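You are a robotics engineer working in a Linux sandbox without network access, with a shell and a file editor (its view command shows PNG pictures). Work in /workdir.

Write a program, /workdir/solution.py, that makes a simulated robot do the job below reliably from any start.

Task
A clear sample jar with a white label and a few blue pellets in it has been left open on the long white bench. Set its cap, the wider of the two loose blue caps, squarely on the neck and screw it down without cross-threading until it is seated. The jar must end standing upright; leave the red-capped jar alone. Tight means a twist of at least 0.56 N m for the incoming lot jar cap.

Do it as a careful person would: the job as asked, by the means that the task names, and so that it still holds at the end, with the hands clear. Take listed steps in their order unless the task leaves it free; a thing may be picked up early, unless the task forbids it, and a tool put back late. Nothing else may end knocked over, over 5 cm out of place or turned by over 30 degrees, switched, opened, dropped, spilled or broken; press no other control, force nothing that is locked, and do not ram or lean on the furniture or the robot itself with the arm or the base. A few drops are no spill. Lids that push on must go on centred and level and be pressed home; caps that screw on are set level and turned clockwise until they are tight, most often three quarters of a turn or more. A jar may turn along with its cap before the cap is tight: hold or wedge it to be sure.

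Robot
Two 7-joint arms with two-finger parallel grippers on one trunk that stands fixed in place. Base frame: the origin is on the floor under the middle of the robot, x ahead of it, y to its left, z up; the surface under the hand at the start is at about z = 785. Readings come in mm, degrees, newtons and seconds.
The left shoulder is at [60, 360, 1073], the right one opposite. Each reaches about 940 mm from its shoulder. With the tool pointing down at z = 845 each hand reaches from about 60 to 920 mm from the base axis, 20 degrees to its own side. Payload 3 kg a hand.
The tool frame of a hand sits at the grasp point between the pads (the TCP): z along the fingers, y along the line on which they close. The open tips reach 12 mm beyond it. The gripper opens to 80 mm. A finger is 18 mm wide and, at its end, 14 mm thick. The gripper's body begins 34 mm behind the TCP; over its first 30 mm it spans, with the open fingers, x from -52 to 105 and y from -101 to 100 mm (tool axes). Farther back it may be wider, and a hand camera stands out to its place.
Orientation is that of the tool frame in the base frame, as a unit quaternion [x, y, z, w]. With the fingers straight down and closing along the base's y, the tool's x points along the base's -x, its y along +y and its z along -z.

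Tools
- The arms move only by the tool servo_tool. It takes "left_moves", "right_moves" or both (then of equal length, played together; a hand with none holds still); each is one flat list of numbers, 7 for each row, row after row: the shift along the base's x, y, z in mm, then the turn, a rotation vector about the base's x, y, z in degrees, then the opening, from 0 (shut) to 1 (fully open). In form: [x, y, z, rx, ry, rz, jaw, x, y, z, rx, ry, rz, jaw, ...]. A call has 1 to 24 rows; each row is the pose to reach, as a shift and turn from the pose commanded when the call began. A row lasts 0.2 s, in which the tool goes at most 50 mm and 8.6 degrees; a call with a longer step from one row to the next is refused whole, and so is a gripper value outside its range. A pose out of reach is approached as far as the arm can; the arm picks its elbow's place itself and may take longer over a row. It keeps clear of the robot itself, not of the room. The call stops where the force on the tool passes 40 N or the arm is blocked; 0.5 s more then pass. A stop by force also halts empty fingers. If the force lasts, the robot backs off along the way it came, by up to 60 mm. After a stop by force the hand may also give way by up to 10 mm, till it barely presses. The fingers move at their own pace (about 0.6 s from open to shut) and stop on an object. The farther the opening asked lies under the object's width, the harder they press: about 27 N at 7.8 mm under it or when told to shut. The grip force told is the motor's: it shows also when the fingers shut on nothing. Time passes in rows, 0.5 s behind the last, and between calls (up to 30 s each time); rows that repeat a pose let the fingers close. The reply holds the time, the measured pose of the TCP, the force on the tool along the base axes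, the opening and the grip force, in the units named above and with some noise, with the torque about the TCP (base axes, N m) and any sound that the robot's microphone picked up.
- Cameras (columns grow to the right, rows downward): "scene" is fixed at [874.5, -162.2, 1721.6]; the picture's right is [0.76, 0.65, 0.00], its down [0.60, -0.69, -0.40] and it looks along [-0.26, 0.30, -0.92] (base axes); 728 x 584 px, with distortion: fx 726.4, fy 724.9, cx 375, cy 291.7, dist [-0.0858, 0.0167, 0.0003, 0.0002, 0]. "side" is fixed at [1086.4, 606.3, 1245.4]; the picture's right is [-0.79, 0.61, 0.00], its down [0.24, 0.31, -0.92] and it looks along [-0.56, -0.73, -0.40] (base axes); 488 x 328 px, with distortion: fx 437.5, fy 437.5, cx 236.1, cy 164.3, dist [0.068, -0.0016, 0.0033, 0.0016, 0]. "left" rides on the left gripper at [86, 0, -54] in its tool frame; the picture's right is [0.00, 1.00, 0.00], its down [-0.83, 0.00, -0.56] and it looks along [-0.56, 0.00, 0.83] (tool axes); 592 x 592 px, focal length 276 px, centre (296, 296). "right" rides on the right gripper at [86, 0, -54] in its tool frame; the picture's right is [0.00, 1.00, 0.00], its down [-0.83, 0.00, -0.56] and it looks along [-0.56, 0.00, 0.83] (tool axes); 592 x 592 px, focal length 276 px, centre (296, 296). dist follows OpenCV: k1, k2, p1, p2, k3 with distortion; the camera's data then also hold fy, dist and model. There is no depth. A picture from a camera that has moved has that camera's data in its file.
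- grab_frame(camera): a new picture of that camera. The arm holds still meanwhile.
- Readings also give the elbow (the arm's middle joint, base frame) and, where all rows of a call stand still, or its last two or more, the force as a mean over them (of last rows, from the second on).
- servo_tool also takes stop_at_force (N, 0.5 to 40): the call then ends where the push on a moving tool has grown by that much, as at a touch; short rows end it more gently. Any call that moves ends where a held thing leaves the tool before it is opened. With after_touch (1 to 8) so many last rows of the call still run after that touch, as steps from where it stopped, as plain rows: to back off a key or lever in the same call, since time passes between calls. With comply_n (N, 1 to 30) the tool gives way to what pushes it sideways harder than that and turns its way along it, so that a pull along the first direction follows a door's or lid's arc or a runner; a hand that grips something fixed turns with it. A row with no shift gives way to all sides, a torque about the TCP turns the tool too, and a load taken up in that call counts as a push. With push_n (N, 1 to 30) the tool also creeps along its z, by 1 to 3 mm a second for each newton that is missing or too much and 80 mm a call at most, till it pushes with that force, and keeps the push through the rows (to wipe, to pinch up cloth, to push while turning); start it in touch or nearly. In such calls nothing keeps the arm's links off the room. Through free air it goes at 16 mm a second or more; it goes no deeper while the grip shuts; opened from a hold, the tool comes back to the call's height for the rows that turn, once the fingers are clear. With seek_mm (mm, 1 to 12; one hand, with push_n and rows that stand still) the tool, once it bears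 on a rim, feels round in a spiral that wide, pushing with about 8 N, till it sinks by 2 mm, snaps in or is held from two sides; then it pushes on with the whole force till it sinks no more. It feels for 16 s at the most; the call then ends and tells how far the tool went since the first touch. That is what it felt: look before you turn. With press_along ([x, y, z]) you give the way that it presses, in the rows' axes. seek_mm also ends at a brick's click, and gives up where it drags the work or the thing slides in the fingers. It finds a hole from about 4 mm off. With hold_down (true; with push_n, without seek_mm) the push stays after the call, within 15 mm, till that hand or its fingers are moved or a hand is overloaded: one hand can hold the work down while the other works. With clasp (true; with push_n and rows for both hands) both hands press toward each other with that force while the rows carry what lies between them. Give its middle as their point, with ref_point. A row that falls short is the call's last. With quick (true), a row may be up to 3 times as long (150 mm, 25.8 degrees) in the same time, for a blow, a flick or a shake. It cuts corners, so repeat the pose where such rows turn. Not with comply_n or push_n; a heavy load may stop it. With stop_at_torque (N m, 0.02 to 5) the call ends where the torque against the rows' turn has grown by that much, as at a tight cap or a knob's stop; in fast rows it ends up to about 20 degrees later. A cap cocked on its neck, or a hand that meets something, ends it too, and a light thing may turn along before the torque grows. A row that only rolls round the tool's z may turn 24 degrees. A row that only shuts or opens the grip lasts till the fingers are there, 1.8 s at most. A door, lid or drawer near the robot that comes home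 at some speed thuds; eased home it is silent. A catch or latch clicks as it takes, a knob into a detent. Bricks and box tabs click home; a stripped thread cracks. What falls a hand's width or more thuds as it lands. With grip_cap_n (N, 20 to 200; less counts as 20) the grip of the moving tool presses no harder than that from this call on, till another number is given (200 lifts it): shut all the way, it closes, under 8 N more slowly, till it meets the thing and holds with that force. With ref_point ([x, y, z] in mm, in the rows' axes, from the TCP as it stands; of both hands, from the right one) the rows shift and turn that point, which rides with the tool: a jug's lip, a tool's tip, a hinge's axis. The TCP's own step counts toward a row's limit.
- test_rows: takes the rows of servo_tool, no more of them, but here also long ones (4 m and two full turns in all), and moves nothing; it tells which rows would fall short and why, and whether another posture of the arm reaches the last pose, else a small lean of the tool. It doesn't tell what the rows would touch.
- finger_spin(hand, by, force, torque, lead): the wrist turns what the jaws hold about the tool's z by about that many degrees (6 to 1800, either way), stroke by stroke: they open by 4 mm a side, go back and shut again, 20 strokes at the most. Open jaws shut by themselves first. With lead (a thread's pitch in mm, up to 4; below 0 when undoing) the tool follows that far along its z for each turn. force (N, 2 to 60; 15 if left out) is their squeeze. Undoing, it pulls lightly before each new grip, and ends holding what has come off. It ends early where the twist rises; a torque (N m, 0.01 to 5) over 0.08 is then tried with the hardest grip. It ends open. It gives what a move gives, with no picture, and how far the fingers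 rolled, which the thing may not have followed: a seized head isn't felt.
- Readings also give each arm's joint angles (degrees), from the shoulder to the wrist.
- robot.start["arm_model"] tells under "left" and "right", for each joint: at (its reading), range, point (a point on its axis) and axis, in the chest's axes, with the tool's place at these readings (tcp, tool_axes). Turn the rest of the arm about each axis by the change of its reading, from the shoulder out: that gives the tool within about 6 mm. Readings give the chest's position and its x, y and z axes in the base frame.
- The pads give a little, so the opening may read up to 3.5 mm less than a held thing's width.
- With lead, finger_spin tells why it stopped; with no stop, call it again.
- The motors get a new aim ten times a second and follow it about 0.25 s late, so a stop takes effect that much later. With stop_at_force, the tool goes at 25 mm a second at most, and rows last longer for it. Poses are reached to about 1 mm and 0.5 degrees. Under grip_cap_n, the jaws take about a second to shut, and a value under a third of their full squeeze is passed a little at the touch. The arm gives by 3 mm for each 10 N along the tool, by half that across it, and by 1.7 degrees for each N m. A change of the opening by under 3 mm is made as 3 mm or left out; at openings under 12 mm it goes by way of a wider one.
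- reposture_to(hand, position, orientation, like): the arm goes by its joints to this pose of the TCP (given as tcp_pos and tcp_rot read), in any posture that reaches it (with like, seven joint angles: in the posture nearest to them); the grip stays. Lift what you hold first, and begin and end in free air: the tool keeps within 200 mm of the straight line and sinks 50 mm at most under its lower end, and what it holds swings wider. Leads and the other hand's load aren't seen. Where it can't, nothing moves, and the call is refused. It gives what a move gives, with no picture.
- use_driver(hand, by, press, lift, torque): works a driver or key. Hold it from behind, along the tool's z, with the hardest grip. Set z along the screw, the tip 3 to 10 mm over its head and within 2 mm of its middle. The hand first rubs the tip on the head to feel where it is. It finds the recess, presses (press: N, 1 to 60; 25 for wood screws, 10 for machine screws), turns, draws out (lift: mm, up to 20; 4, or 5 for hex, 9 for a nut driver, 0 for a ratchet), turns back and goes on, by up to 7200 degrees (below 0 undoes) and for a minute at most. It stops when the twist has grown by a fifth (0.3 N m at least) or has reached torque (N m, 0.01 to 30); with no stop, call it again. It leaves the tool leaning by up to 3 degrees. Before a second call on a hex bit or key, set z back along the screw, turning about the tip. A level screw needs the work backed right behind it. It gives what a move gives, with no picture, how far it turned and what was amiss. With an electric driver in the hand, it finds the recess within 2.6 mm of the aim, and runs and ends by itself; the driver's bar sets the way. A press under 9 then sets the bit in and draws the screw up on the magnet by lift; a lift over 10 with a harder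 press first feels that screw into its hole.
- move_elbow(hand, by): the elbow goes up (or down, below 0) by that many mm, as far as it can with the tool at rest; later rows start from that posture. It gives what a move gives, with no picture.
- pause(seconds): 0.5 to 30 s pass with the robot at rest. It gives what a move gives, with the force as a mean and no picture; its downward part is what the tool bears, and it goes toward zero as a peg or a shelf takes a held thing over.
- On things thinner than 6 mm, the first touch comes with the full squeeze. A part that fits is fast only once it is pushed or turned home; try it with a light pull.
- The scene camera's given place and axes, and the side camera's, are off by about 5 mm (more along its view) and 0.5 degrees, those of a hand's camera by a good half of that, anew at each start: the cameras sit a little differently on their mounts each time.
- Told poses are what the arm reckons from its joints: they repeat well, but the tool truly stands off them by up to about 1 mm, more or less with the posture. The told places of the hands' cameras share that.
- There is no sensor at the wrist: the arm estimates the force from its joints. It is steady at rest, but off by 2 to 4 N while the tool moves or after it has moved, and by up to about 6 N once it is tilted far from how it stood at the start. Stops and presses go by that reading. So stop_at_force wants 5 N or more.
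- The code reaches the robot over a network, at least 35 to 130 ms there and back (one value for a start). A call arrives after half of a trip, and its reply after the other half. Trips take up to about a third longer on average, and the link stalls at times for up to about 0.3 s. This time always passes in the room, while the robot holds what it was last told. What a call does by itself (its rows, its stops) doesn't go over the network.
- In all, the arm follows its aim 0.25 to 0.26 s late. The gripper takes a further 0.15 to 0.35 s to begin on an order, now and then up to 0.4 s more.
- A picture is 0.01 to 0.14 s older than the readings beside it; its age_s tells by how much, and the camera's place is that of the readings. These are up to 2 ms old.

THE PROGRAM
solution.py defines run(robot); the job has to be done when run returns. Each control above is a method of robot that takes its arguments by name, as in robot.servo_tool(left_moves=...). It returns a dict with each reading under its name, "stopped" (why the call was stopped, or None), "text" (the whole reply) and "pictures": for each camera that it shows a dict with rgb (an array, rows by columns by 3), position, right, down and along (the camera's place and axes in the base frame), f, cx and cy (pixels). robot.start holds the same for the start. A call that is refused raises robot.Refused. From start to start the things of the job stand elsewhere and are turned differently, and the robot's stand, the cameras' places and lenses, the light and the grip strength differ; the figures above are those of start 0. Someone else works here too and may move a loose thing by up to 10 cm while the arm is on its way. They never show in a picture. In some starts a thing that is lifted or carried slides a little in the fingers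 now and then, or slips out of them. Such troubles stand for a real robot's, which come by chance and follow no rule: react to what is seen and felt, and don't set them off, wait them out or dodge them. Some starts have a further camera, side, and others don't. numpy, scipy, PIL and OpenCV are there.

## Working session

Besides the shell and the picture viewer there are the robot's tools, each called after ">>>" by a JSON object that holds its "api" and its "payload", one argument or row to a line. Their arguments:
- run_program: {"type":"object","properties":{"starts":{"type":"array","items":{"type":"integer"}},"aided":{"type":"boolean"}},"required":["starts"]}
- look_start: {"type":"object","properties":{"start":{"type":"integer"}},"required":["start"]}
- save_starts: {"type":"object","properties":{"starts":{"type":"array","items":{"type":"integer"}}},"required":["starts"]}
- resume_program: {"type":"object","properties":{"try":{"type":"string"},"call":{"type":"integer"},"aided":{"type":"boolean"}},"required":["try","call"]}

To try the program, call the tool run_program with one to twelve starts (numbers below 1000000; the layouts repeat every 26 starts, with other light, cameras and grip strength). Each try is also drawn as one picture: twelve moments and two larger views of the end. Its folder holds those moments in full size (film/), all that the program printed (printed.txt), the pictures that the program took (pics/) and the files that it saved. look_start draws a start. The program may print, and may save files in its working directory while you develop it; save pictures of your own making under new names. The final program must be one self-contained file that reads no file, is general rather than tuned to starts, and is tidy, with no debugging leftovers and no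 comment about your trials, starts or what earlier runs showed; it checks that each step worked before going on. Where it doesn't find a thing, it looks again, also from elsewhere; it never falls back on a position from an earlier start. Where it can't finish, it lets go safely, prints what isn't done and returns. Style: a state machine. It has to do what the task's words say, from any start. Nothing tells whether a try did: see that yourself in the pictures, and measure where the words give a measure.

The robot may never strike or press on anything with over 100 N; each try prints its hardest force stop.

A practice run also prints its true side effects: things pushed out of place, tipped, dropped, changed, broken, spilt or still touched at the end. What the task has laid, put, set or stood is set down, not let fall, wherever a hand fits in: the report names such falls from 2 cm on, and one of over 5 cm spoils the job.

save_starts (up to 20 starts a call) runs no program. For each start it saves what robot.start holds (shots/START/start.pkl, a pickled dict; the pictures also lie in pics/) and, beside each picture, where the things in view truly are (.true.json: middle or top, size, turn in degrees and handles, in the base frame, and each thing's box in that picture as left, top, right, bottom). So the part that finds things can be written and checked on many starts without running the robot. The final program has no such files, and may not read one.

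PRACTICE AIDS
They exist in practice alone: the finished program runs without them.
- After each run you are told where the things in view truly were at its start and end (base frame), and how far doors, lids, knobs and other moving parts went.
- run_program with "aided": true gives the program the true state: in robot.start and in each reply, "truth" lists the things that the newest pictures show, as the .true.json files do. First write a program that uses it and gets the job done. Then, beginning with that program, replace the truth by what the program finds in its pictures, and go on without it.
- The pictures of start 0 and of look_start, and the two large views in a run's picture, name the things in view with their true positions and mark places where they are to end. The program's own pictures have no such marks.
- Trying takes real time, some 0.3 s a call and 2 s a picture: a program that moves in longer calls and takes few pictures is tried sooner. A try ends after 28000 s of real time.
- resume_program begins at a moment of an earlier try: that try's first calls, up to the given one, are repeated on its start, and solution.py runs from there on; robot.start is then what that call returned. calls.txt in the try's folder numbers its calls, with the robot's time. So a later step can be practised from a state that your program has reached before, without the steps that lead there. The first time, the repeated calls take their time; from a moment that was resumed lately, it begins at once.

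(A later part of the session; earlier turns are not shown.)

```bash
cd /workdir; cat > /tmp/t.py <<'E'
import pickle,json,glob
for i in range(40):
    s=pickle.load(open(f'shots/{i}/start.pkl','rb'))
    T={}
    for f in glob.glob(f'shots/{i}/pics/*.true.json'):
        for t in json.load(open(f))['things']:
            T.setdefault(t['name'],dict(t,cams=[]))
            if 'box' in t: T[t['name']]['cams'].append(f.split('_')[-1].split('.')[0][:2])
    print(i,list(s['pictures']),s['left_tcp_pos'],s['right_tcp_pos'],s['chest position'], s['left_tcp_rot'], s['right_tcp_rot'])
    for n,t in T.items():
        if 'button' in n: continue
        print('    ',n,t['centre'],t.get('size'),t.get('yaw'),t.get('tilt'),t.get('foot_top_z'),t['cams'])
E
python3 /tmp/t.py
```

```text
0 ['scene', 'right', 'left', 'side'] [533.9, 204.5, 1117.8] [627.3, -221.1, 1075.2] [-0.1, -0.1, 1072.9] [0.0, 1.0, 0.0, 0.0] [0.0, 1.0, 0.0, 0.0]
     incoming lot jar [877.0, 130.0, 827.0] [56.0, 56.0, 85.0] -132.0 0 [785.0, 870.0] ['si', 'sc', 'ri', 'le']
     incoming lot jar cap [780.0, -100.0, 792.0] [56.0, 56.0, 15.0] -90.0 0 [785.0, 800.0] ['si', 'sc', 'ri', 'le']
     retain jar cap [895.0, -435.0, 856.0] [56.0, 56.0, 15.0] -90.0 0 [848.0, 863.0] ['si', 'ri']
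     retain jar [895.0, -435.0, 822.0] [56.0, 56.0, 75.0] -90.0 0 [785.0, 860.0] ['si', 'ri']
     gloss meter [980.0, -120.0, 820.0] [58.0, 42.0, 70.0] -90.0 0 [785.0, 855.0] ['si', 'ri']
1 ['scene', 'right', 'left', 'side'] [468.1, 274.0, 1152.3] [564.4, -223.6, 1149.5] [-0.1, 0.1, 1072.9] [0.0, 1.0, 0.0, 0.0] [0.0, 1.0, 0.0, 0.0]
     incoming lot jar [902.0, 94.0, 827.0] [56.0, 56.0, 85.0] -41.0 0 [785.0, 870.0] ['si', 'sc', 'ri', 'le']
2 ['scene', 'right', 'left', 'side'] [536.5, 326.1, 1151.8] [649.2, -205.7, 1149.7] [0.0, -0.0, 1073.1] [0.0, 1.0, 0.0, 0.0] [0.0, 1.0, 0.0, 0.0]
     incoming lot jar [785.0, 131.0, 827.0] [56.0, 56.0, 85.0] -176.0 0 [785.0, 870.0] ['si', 'sc', 'ri', 'le']
     incoming lot jar cap [780.0, -100.0, 792.0] [56.0, 56.0, 15.0] -90.0 0 [785.0, 800.0] ['si', 'sc', 'ri', 'le']
     retain jar cap [895.0, -435.0, 856.0] [56.0, 56.0, 15.0] -90.0 0 [848.0, 863.0] ['ri']
3 ['scene', 'right', 'left', 'side'] [468.1, 244.2, 1090.8] [580.7, -223.1, 1140.8] [-0.0, -0.1, 1073.0] [0.0, 1.0, 0.0, 0.0] [0.0, 1.0, 0.0, -0.001]
     incoming lot jar [747.0, 135.0, 827.0] [56.0, 56.0, 85.0] -47.0 0 [785.0, 870.0] ['si', 'sc', 'ri', 'le']
     incoming lot jar cap [730.0, -100.0, 792.0] [56.0, 56.0, 15.0] -90.0 0 [785.0, 800.0] ['si', 'sc', 'ri', 'le']
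     retain jar cap [845.0, -435.0, 856.0] [56.0, 56.0, 15.0] -90.0 0 [848.0, 863.0] ['ri']
4 ['scene', 'right', 'left', 'side'] [472.8, 230.5, 1057.6] [502.2, -267.7, 1123.6] [-0.0, 0.0, 1073.0] [0.0, 1.0, 0.0, 0.0] [0.0, 1.0, 0.0, 0.0]
     incoming lot jar [824.0, 27.0, 827.0] [56.0, 56.0, 85.0] 55.0 0 [785.0, 870.0] ['si', 'sc', 'ri', 'le']
5 ['scene', 'right', 'left', 'side'] [470.6, 266.6, 1121.8] [637.4, -219.0, 1138.9] [0.1, -0.0, 1073.1] [-0.001, 1.0, 0.0, 0.0] [0.0, 1.0, 0.0, 0.0]
     incoming lot jar [828.0, 88.0, 827.0] [56.0, 56.0, 85.0] -137.0 0 [785.0, 870.0] ['si', 'sc', 'ri', 'le']
     incoming lot jar cap [780.0, -100.0, 792.0] [56.0, 56.0, 15.0] -90.0 0 [785.0, 800.0] ['si', 'sc', 'ri', 'le']
     retain jar cap [895.0, -435.0, 856.0] [56.0, 56.0, 15.0] -90.0 0 [848.0, 863.0] ['sc', 'ri']
6 ['scene', 'right', 'left', 'side'] [482.9, 204.9, 1071.3] [500.5, -212.6, 1059.3] [-0.1, -0.0, 1073.1] [0.0, 1.0, 0.0, 0.0] [0.0, 1.0, 0.0, 0.0]
     incoming lot jar [875.0, 131.0, 827.0] [56.0, 56.0, 85.0] 117.0 0 [785.0, 870.0] ['si', 'sc', 'ri', 'le']
     incoming lot jar cap [780.0, -100.0, 792.0] [56.0, 56.0, 15.0] -90.0 0 [785.0, 800.0] ['si', 'sc', 'ri', 'le']
7 ['scene', 'right', 'left', 'side'] [662.6, 198.1, 1101.6] [607.0, -305.2, 1049.6] [0.1, 0.0, 1073.1] [0.001, 1.0, 0.0, 0.0] [0.0, 1.0, -0.001, 0.0]
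     incoming lot jar [804.0, 25.0, 827.0] [56.0, 56.0, 85.0] 60.0 0 [785.0, 870.0] ['si', 'sc', 'ri', 'le']
     incoming lot jar cap [780.0, -150.0, 792.0] [56.0, 56.0, 15.0] -90.0 0 [785.0, 800.0] ['si', 'sc', 'ri', 'le']
     retain jar cap [895.0, -485.0, 856.0] [56.0, 56.0, 15.0] -90.0 0 [848.0, 863.0] ['sc']
     retain jar [895.0, -485.0, 822.0] [56.0, 56.0, 75.0] -90.0 0 [785.0, 860.0] ['sc', 'ri']
     hardness tester power switch [1080.0, 259.0, 974.0] None None None None ['le']
8 ['scene', 'right', 'left', 'side'] [608.6, 277.1, 1100.4] [593.2, -254.8, 1056.9] [0.1, -0.3, 1073.0] [0.0, 1.0, 0.0, 0.0] [0.0, 1.0, 0.0, 0.0]
     incoming lot jar [781.0, 4.0, 827.0] [56.0, 56.0, 85.0] -122.0 0 [785.0, 870.0] ['si', 'sc', 'ri', 'le']
     incoming lot jar cap [730.0, -150.0, 792.0] [56.0, 56.0, 15.0] -90.0 0 [785.0, 800.0] ['si', 'sc', 'ri', 'le']
     retain jar cap [845.0, -485.0, 856.0] [56.0, 56.0, 15.0] -90.0 0 [848.0, 863.0] ['ri']
     retain jar [845.0, -485.0, 822.0] [56.0, 56.0, 75.0] -90.0 0 [785.0, 860.0] ['ri']
     gloss meter [930.0, -170.0, 820.0] [58.0, 42.0, 70.0] -90.0 0 [785.0, 855.0] ['ri', 'le']
     colour meter power switch [955.0, -283.0, 829.0] None None None None ['ri']
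     test bar [900.0, 456.0, 831.0] [80.0, 10.0, 4.0] -90.0 90 [791.0, 871.0] ['le']
     hardness tester power switch [1030.0, 259.0, 974.0] None None None None ['le']
9 ['scene', 'right', 'left', 'side'] [549.5, 208.0, 1058.3] [625.7, -217.1, 1059.5] [0.0, 0.1, 1073.0] [0.0, 1.0, 0.0, 0.0] [-0.001, 1.0, 0.0, 0.0]
     incoming lot jar [841.0, 126.0, 827.0] [56.0, 56.0, 85.0] 89.0 0 [785.0, 870.0] ['si', 'sc', 'ri', 'le']
     incoming lot jar cap [780.0, -100.0, 792.0] [56.0, 56.0, 15.0] -90.0 0 [785.0, 800.0] ['si', 'sc', 'ri', 'le']
     retain jar cap [895.0, -435.0, 856.0] [56.0, 56.0, 15.0] -90.0 0 [848.0, 863.0] ['ri']
     retain jar [895.0, -435.0, 822.0] [56.0, 56.0, 75.0] -90.0 0 [785.0, 860.0] ['ri']
     gloss meter [980.0, -120.0, 820.0] [58.0, 42.0, 70.0] -90.0 0 [785.0, 855.0] ['sc', 'ri']
     colour meter power switch [1005.0, -233.0, 829.0] None None None None ['sc', 'ri']
10 ['scene', 'right', 'left', 'side'] [497.0, 169.6, 1117.3] [552.9, -212.4, 1069.8] [0.1, 0.1, 1073.1] [0.0, 1.0, 0.0, 0.001] [0.0, 1.0, 0.0, 0.0]
     incoming lot jar [851.0, 21.0, 827.0] [56.0, 56.0, 85.0] -94.0 0 [785.0, 870.0] ['si', 'sc', 'ri', 'le']
     incoming lot jar cap [780.0, -150.0, 792.0] [56.0, 56.0, 15.0] -90.0 0 [785.0, 800.0] ['si', 'sc', 'ri', 'le']
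11 ['scene', 'right', 'left', 'side'] [476.8, 199.1, 1127.9] [586.8, -278.1, 1080.2] [-0.1, -0.0, 1073.1] [0.002, 1.0, 0.0, 0.0] [0.001, 1.0, 0.0, 0.0]
     incoming lot jar [722.0, 7.0, 827.0] [56.0, 56.0, 85.0] 35.0 0 [785.0, 870.0] ['si', 'sc', 'ri', 'le']
     incoming lot jar cap [730.0, -100.0, 792.0] [56.0, 56.0, 15.0] -90.0 0 [785.0, 800.0] ['si', 'sc', 'ri', 'le']
     retain jar cap [845.0, -435.0, 856.0] [56.0, 56.0, 15.0] -90.0 0 [848.0, 863.0] ['si', 'ri']
     retain jar [845.0, -435.0, 822.0] [56.0, 56.0, 75.0] -90.0 0 [785.0, 860.0] ['si', 'ri', 'le']
     colour meter power switch [955.0, -233.0, 829.0] None None None None ['si', 'ri', 'le']
12 ['scene', 'right', 'left', 'side'] [504.6, 158.3, 1146.5] [566.7, -191.8, 1063.9] [0.0, -0.1, 1073.0] [0.001, 1.0, 0.0, 0.001] [0.002, 1.0, 0.0, -0.001]
     incoming lot jar [876.0, 61.0, 827.0] [56.0, 56.0, 85.0] -30.0 0 [785.0, 870.0] ['si', 'sc', 'ri', 'le']
     incoming lot jar cap [780.0, -150.0, 792.0] [56.0, 56.0, 15.0] -90.0 0 [785.0, 800.0] ['si', 'sc', 'ri', 'le']
13 ['scene', 'right', 'left', 'side'] [481.7, 204.5, 1130.0] [624.5, -221.1, 1105.3] [0.1, -0.0, 1072.9] [0.002, 1.0, 0.0, -0.001] [0.0, 1.0, 0.0, 0.0]
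     incoming lot jar [772.0, 127.0, 827.0] [56.0, 56.0, 85.0] 123.0 0 [785.0, 870.0] ['si', 'sc', 'ri', 'le']
     incoming lot jar cap [780.0, -50.0, 792.0] [56.0, 56.0, 15.0] -90.0 0 [785.0, 800.0] ['si', 'sc', 'ri', 'le']
     retain jar cap [895.0, -385.0, 856.0] [56.0, 56.0, 15.0] -90.0 0 [848.0, 863.0] ['ri', 'le']
     retain jar [895.0, -385.0, 822.0] [56.0, 56.0, 75.0] -90.0 0 [785.0, 860.0] ['ri', 'le']
14 ['scene', 'right', 'left', 'side'] [569.1, 295.4, 1109.8] [484.7, -184.9, 1144.7] [-0.1, -0.1, 1073.0] [0.0, 1.0, 0.0, 0.0] [0.0, 1.0, 0.0, 0.0]
     incoming lot jar [839.0, 161.0, 827.0] [56.0, 56.0, 85.0] -108.0 0 [785.0, 870.0] ['si', 'sc', 'ri', 'le']
15 ['scene', 'right', 'left', 'side'] [602.8, 245.1, 1056.7] [498.9, -270.1, 1116.0] [-0.2, 0.1, 1072.9] [0.0, 1.0, -0.001, 0.0] [0.0, 1.0, 0.0, 0.0]
     incoming lot jar [819.0, 32.0, 827.0] [56.0, 56.0, 85.0] 77.0 0 [785.0, 870.0] ['si', 'sc', 'ri', 'le']
     incoming lot jar cap [780.0, -150.0, 792.0] [56.0, 56.0, 15.0] -90.0 0 [785.0, 800.0] ['si', 'sc', 'ri', 'le']
16 ['scene', 'right', 'left', 'side'] [575.9, 299.6, 1070.0] [593.4, -175.8, 1048.7] [-0.1, 0.1, 1073.0] [0.0, 1.0, 0.0, 0.0] [0.0, 1.0, 0.0, -0.001]
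     incoming lot jar [827.0, 83.0, 827.0] [56.0, 56.0, 85.0] 79.0 0 [785.0, 870.0] ['si', 'sc', 'ri', 'le']
     incoming lot jar cap [830.0, -100.0, 792.0] [56.0, 56.0, 15.0] -90.0 0 [785.0, 800.0] ['si', 'sc', 'ri', 'le']
17 ['scene', 'right', 'left', 'side'] [549.0, 215.7, 1097.3] [456.0, -264.0, 1147.8] [-0.0, 0.1, 1073.1] [0.001, 1.0, 0.0, 0.001] [0.0, 1.0, 0.0, 0.0]
     incoming lot jar [822.0, 21.0, 827.0] [56.0, 56.0, 85.0] -170.0 0 [785.0, 870.0] ['si', 'sc', 'ri', 'le']
18 ['scene', 'right', 'left', 'side'] [469.0, 219.5, 1117.5] [517.0, -242.0, 1073.2] [-0.2, -0.1, 1073.1] [0.0, 1.0, 0.0, 0.0] [0.0, 1.0, 0.0, 0.0]
     incoming lot jar [841.0, 102.0, 827.0] [56.0, 56.0, 85.0] -112.0 0 [785.0, 870.0] ['si', 'sc', 'ri', 'le']
     incoming lot jar cap [780.0, -50.0, 792.0] [56.0, 56.0, 15.0] -90.0 0 [785.0, 800.0] ['si', 'sc', 'ri', 'le']
19 ['scene', 'right', 'left', 'side'] [562.7, 202.4, 1093.6] [558.6, -176.9, 1064.3] [-0.1, -0.1, 1072.9] [0.0, 1.0, 0.0, 0.0] [0.0, 1.0, 0.0, 0.0]
     incoming lot jar [796.0, 74.0, 827.0] [56.0, 56.0, 85.0] 55.0 0 [785.0, 870.0] ['si', 'sc', 'ri', 'le']
     incoming lot jar cap [730.0, -150.0, 792.0] [56.0, 56.0, 15.0] -90.0 0 [785.0, 800.0] ['si', 'sc', 'ri', 'le']
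     gloss meter [930.0, -170.0, 820.0] [58.0, 42.0, 70.0] -90.0 0 [785.0, 855.0] ['si', 'sc', 'ri', 'le']
20 ['scene', 'right', 'left', 'side'] [561.9, 110.3, 1147.6] [528.2, -292.1, 1093.2] [0.1, 0.0, 1073.1] [0.0, 1.0, 0.0, 0.0] [0.0, 1.0, 0.0, 0.0]
     incoming lot jar [832.0, -60.0, 827.0] [56.0, 56.0, 85.0] 84.0 0 [785.0, 870.0] ['si', 'sc', 'ri', 'le']
     incoming lot jar cap [780.0, -150.0, 792.0] [56.0, 56.0, 15.0] -90.0 0 [785.0, 800.0] ['si', 'sc', 'ri', 'le']
21 ['scene', 'right', 'left', 'side'] [481.4, 208.3, 1093.9] [570.0, -249.5, 1060.8] [0.0, 0.1, 1073.0] [-0.001, 1.0, 0.001, -0.001] [0.0, 1.0, 0.0, 0.0]
     incoming lot jar [808.0, 42.0, 827.0] [56.0, 56.0, 85.0] -158.0 0 [785.0, 870.0] ['si', 'sc', 'ri', 'le']
     incoming lot jar cap [730.0, -150.0, 792.0] [56.0, 56.0, 15.0] -90.0 0 [785.0, 800.0] ['si', 'sc', 'ri', 'le']
     retain jar cap [845.0, -485.0, 856.0] [56.0, 56.0, 15.0] -90.0 0 [848.0, 863.0] ['si', 'sc', 'ri']
     retain jar [845.0, -485.0, 822.0] [56.0, 56.0, 75.0] -90.0 0 [785.0, 860.0] ['si', 'sc', 'ri']
     gloss meter [930.0, -170.0, 820.0] [58.0, 42.0, 70.0] -90.0 0 [785.0, 855.0] ['si', 'sc', 'ri', 'le']
22 ['scene', 'right', 'left', 'side'] [536.8, 315.8, 1097.8] [574.3, -196.3, 1119.5] [-0.1, -0.0, 1073.0] [0.0, 1.0, 0.0, 0.0] [-0.001, 1.0, 0.0, 0.0]
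     incoming lot jar [920.0, 107.0, 827.0] [56.0, 56.0, 85.0] -50.0 0 [785.0, 870.0] ['si', 'sc', 'ri', 'le']
     incoming lot jar cap [830.0, -100.0, 792.0] [56.0, 56.0, 15.0] -90.0 0 [785.0, 800.0] ['si', 'sc', 'ri', 'le']
23 ['scene', 'right', 'left', 'side'] [615.6, 213.5, 1125.2] [488.0, -270.5, 1094.8] [-0.0, 0.2, 1073.0] [0.0, 1.0, 0.0, 0.0] [0.001, 1.0, 0.0, 0.0]
     incoming lot jar [823.0, 27.0, 827.0] [56.0, 56.0, 85.0] 92.0 0 [785.0, 870.0] ['si', 'sc', 'ri', 'le']
     incoming lot jar cap [730.0, -100.0, 792.0] [56.0, 56.0, 15.0] -90.0 0 [785.0, 800.0] ['si', 'sc', 'ri', 'le']
24 ['scene', 'right', 'left', 'side'] [613.0, 295.4, 1084.0] [517.5, -213.6, 1050.3] [-0.0, -0.1, 1073.0] [0.0, 1.0, 0.0, 0.0] [0.0, 1.0, 0.0, -0.001]
     incoming lot jar [760.0, 102.0, 827.0] [56.0, 56.0, 85.0] 42.0 0 [785.0, 870.0] ['si', 'sc', 'ri', 'le']
     incoming lot jar cap [730.0, -100.0, 792.0] [56.0, 56.0, 15.0] -90.0 0 [785.0, 800.0] ['si', 'sc', 'ri', 'le']
     hardness tester power switch [1030.0, 309.0, 974.0] None None None None ['le']
     test bar [900.0, 506.0, 831.0] [80.0, 10.0, 4.0] -90.0 90 [791.0, 871.0] ['le']
     retain jar cap [845.0, -435.0, 856.0] [56.0, 56.0, 15.0] -90.0 0 [848.0, 863.0] ['sc']
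25 ['scene', 'right', 'left', 'side'] [536.2, 221.5, 1133.7] [586.8, -229.7, 1085.4] [-0.1, 0.1, 1073.1] [0.0, 1.0, 0.0, 0.0] [0.0, 1.0, 0.0, -0.001]
     incoming lot jar [806.0, 148.0, 827.0] [56.0, 56.0, 85.0] -118.0 0 [785.0, 870.0] ['si', 'sc', 'ri', 'le']
     incoming lot jar cap [780.0, -100.0, 792.0] [56.0, 56.0, 15.0] -90.0 0 [785.0, 800.0] ['si', 'sc', 'ri', 'le']
     retain jar cap [895.0, -435.0, 856.0] [56.0, 56.0, 15.0] -90.0 0 [848.0, 863.0] ['si', 'sc']
26 ['scene', 'right', 'left', 'side'] [503.2, 313.4, 1143.1] [575.1, -168.2, 1112.5] [-0.2, -0.0, 1073.0] [0.0, 1.0, 0.0, 0.001] [0.0, 1.0, 0.0, 0.0]
     incoming lot jar [877.0, 130.0, 827.0] [56.0, 56.0, 85.0] -132.0 0 [785.0, 870.0] ['si', 'sc', 'ri', 'le']
     incoming lot jar cap [780.0, -100.0, 792.0] [56.0, 56.0, 15.0] -90.0 0 [785.0, 800.0] ['si', 'sc', 'ri', 'le']
27 ['scene', 'right', 'left', 'side'] [492.2, 272.1, 1087.0] [578.3, -239.8, 1054.4] [-0.1, 0.1, 1073.1] [0.001, 1.0, 0.0, 0.0] [0.0, 1.0, 0.0, 0.0]
     incoming lot jar [902.0, 94.0, 827.0] [56.0, 56.0, 85.0] -41.0 0 [785.0, 870.0] ['si', 'sc', 'ri', 'le']
     incoming lot jar cap [830.0, -100.0, 792.0] [56.0, 56.0, 15.0] -90.0 0 [785.0, 800.0] ['si', 'sc', 'ri', 'le']
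28 ['scene', 'right', 'left', 'side'] [538.8, 217.9, 1064.6] [633.2, -258.0, 1046.9] [-0.0, -0.1, 1073.0] [0.0, 1.0, 0.0, 0.0] [0.0, 1.0, 0.0, 0.0]
     incoming lot jar [785.0, 131.0, 827.0] [56.0, 56.0, 85.0] -176.0 0 [785.0, 870.0] ['si', 'sc', 'ri', 'le']
     incoming lot jar cap [780.0, -100.0, 792.0] [56.0, 56.0, 15.0] -90.0 0 [785.0, 800.0] ['si', 'sc', 'ri', 'le']
     retain jar cap [895.0, -435.0, 856.0] [56.0, 56.0, 15.0] -90.0 0 [848.0, 863.0] ['sc', 'ri']
     retain jar [895.0, -435.0, 822.0] [56.0, 56.0, 75.0] -90.0 0 [785.0, 860.0] ['sc', 'ri']
     colour meter power switch [1005.0, -233.0, 829.0] None None None None ['sc', 'ri', 'le']
     gloss meter [980.0, -120.0, 820.0] [58.0, 42.0, 70.0] -90.0 0 [785.0, 855.0] ['si', 'sc', 'ri']
29 ['scene', 'right', 'left', 'side'] [480.8, 276.6, 1128.1] [638.9, -252.5, 1053.9] [-0.1, 0.1, 1073.2] [0.001, 1.0, 0.0, 0.0] [0.0, 1.0, 0.0, 0.0]
     incoming lot jar [747.0, 135.0, 827.0] [56.0, 56.0, 85.0] -47.0 0 [785.0, 870.0] ['si', 'sc', 'ri', 'le']
     incoming lot jar cap [730.0, -100.0, 792.0] [56.0, 56.0, 15.0] -90.0 0 [785.0, 800.0] ['si', 'sc', 'ri', 'le']
     retain jar cap [845.0, -435.0, 856.0] [56.0, 56.0, 15.0] -90.0 0 [848.0, 863.0] ['si', 'ri']
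     retain jar [845.0, -435.0, 822.0] [56.0, 56.0, 75.0] -90.0 0 [785.0, 860.0] ['si', 'ri']
     colour meter power switch [955.0, -233.0, 829.0] None None None None ['ri', 'le']
     gloss meter [930.0, -120.0, 820.0] [58.0, 42.0, 70.0] -90.0 0 [785.0, 855.0] ['si', 'ri', 'le']
     moulded cap [880.0, -500.0, 794.0] [38.0, 36.0, 18.0] -90.0 0 [785.0, 803.0] ['si', 'ri']
30 ['scene', 'right', 'left', 'side'] [560.1, 236.1, 1097.0] [592.6, -325.4, 1112.5] [-0.0, 0.1, 1073.1] [0.0, 1.0, 0.0, 0.0] [0.0, 1.0, 0.0, 0.0]
     incoming lot jar [824.0, 27.0, 827.0] [56.0, 56.0, 85.0] 55.0 0 [785.0, 870.0] ['si', 'sc', 'ri', 'le']
     retain jar cap [945.0, -435.0, 856.0] [56.0, 56.0, 15.0] -90.0 0 [848.0, 863.0] ['sc', 'ri']
31 ['scene', 'right', 'left', 'side'] [642.4, 274.7, 1065.0] [568.2, -193.1, 1113.1] [-0.0, -0.1, 1072.8] [0.0, 1.0, 0.0, 0.001] [0.0, 1.0, 0.0, 0.001]
     incoming lot jar [828.0, 88.0, 827.0] [56.0, 56.0, 85.0] -137.0 0 [785.0, 870.0] ['si', 'sc', 'ri', 'le']
     incoming lot jar cap [780.0, -100.0, 792.0] [56.0, 56.0, 15.0] -90.0 0 [785.0, 800.0] ['si', 'sc', 'ri', 'le']
     hardness tester power switch [1080.0, 309.0, 974.0] None None None None ['si', 'le']
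32 ['scene', 'right', 'left', 'side'] [579.6, 343.6, 1047.3] [631.7, -191.7, 1102.5] [-0.2, 0.0, 1073.0] [0.0, 1.0, 0.0, 0.0] [0.0, 1.0, 0.0, 0.0]
     incoming lot jar [875.0, 131.0, 827.0] [56.0, 56.0, 85.0] 117.0 0 [785.0, 870.0] ['si', 'sc', 'ri', 'le']
     incoming lot jar cap [780.0, -100.0, 792.0] [56.0, 56.0, 15.0] -90.0 0 [785.0, 800.0] ['si', 'sc', 'ri', 'le']
     retain jar cap [895.0, -435.0, 856.0] [56.0, 56.0, 15.0] -90.0 0 [848.0, 863.0] ['sc', 'ri']
33 ['scene', 'right', 'left', 'side'] [610.8, 190.5, 1129.0] [555.5, -315.0, 1066.0] [0.2, -0.1, 1072.9] [0.001, 1.0, 0.0, 0.0] [0.0, 1.0, 0.0, 0.0]
     incoming lot jar [804.0, 25.0, 827.0] [56.0, 56.0, 85.0] 60.0 0 [785.0, 870.0] ['si', 'sc', 'ri', 'le']
     incoming lot jar cap [780.0, -150.0, 792.0] [56.0, 56.0, 15.0] -90.0 0 [785.0, 800.0] ['si', 'sc', 'ri', 'le']
     retain jar cap [895.0, -485.0, 856.0] [56.0, 56.0, 15.0] -90.0 0 [848.0, 863.0] ['sc', 'ri']
34 ['scene', 'right', 'left', 'side'] [517.6, 142.7, 1098.9] [472.5, -210.8, 1086.2] [0.1, 0.0, 1073.2] [0.001, 1.0, 0.0, 0.0] [0.0, 1.0, 0.0, 0.0]
     incoming lot jar [781.0, 4.0, 827.0] [56.0, 56.0, 85.0] -122.0 0 [785.0, 870.0] ['si', 'sc', 'ri', 'le']
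     incoming lot jar cap [730.0, -150.0, 792.0] [56.0, 56.0, 15.0] -90.0 0 [785.0, 800.0] ['si', 'sc', 'ri', 'le']
35 ['scene', 'right', 'left', 'side'] [605.8, 252.9, 1137.5] [504.6, -212.9, 1146.0] [0.1, 0.1, 1073.0] [0.001, 1.0, 0.0, 0.0] [-0.001, 1.0, 0.0, -0.001]
     incoming lot jar [841.0, 126.0, 827.0] [56.0, 56.0, 85.0] 89.0 0 [785.0, 870.0] ['si', 'sc', 'ri', 'le']
36 ['scene', 'right', 'left', 'side'] [487.5, 203.3, 1143.8] [561.3, -218.4, 1059.7] [-0.0, -0.1, 1072.8] [0.001, 1.0, 0.001, 0.0] [0.001, 1.0, 0.0, 0.0]
     incoming lot jar [851.0, 21.0, 827.0] [56.0, 56.0, 85.0] -94.0 0 [785.0, 870.0] ['si', 'sc', 'ri', 'le']
     incoming lot jar cap [780.0, -150.0, 792.0] [56.0, 56.0, 15.0] -90.0 0 [785.0, 800.0] ['si', 'sc', 'ri', 'le']
37 ['scene', 'right', 'left', 'side'] [622.5, 225.6, 1119.8] [571.3, -233.8, 1112.0] [0.1, 0.0, 1073.2] [-0.001, 1.0, -0.001, -0.001] [-0.001, 1.0, 0.0, -0.001]
     incoming lot jar [722.0, 7.0, 827.0] [56.0, 56.0, 85.0] 35.0 0 [785.0, 870.0] ['si', 'sc', 'ri', 'le']
     incoming lot jar cap [730.0, -100.0, 792.0] [56.0, 56.0, 15.0] -90.0 0 [785.0, 800.0] ['si', 'sc', 'ri', 'le']
     retain jar cap [845.0, -435.0, 856.0] [56.0, 56.0, 15.0] -90.0 0 [848.0, 863.0] ['si', 'sc', 'ri']
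     hardness tester power switch [1030.0, 309.0, 974.0] None None None None ['le']
38 ['scene', 'right', 'left', 'side'] [621.6, 210.0, 1094.2] [562.9, -269.4, 1046.4] [0.1, 0.1, 1072.9] [0.0, 1.0, 0.0, 0.0] [0.0, 1.0, 0.0, 0.0]
     incoming lot jar [876.0, 61.0, 827.0] [56.0, 56.0, 85.0] -30.0 0 [785.0, 870.0] ['si', 'sc', 'ri', 'le']
     incoming lot jar cap [780.0, -150.0, 792.0] [56.0, 56.0, 15.0] -90.0 0 [785.0, 800.0] ['si', 'sc', 'ri', 'le']
     retain jar cap [895.0, -485.0, 856.0] [56.0, 56.0, 15.0] -90.0 0 [848.0, 863.0] ['sc', 'ri']
39 ['scene', 'right', 'left', 'side'] [544.0, 359.1, 1089.0] [509.3, -121.8, 1140.6] [-0.0, -0.1, 1073.1] [0.0, 1.0, 0.0, -0.001] [-0.001, 1.0, 0.0, 0.0]
     incoming lot jar [772.0, 127.0, 827.0] [56.0, 56.0, 85.0] 123.0 0 [785.0, 870.0] ['si', 'sc', 'ri', 'le']
     incoming lot jar cap [780.0, -50.0, 792.0] [56.0, 56.0, 15.0] -90.0 0 [785.0, 800.0] ['si', 'sc', 'ri', 'le']
```

```bash
cd /workdir; mkdir -p dev; cat > dev/mont.py <<'E'
import pickle,sys,cv2,numpy as np
def mont(ims,n,w=None):
    if w: ims=[cv2.resize(i,(w,int(i.shape[0]*w/i.shape[1])),interpolation=cv2.INTER_AREA) for i in ims]
    h=max(i.shape[0] for i in ims); W=max(i.shape[1] for i in ims)
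    rows=(len(ims)+n-1)//n
    M=np.zeros((rows*h,n*W,3),np.uint8)
    for k,i in enumerate(ims):
        M[(k//n)*h:(k//n)*h+i.shape[0],(k%n)*W:(k%n)*W+i.shape[1]]=i
    return M
if __name__=='__main__':
    cam=sys.argv[1]; a,b=int(sys.argv[2]),int(sys.argv[3])
    ims=[]
    for i in range(a,b):
        s=pickle.load(open(f'shots/{i}/start.pkl','rb'))
        im=s['pictures'][cam]['rgb'][...,::-1].copy()
        cv2.putText(im,str(i),(5,25),0,0.9,(0,255,255),2)
        ims.append(im)
    cv2.imwrite(f'dev/m_{cam}.png',mont(ims,4,480))
E
python3 dev/mont.py scene 0 16; python3 dev/mont.py right 0 12; python3 dev/mont.py left 0 12;  python3 dev/mont.py side 0 16
```

```text
(no output)
```

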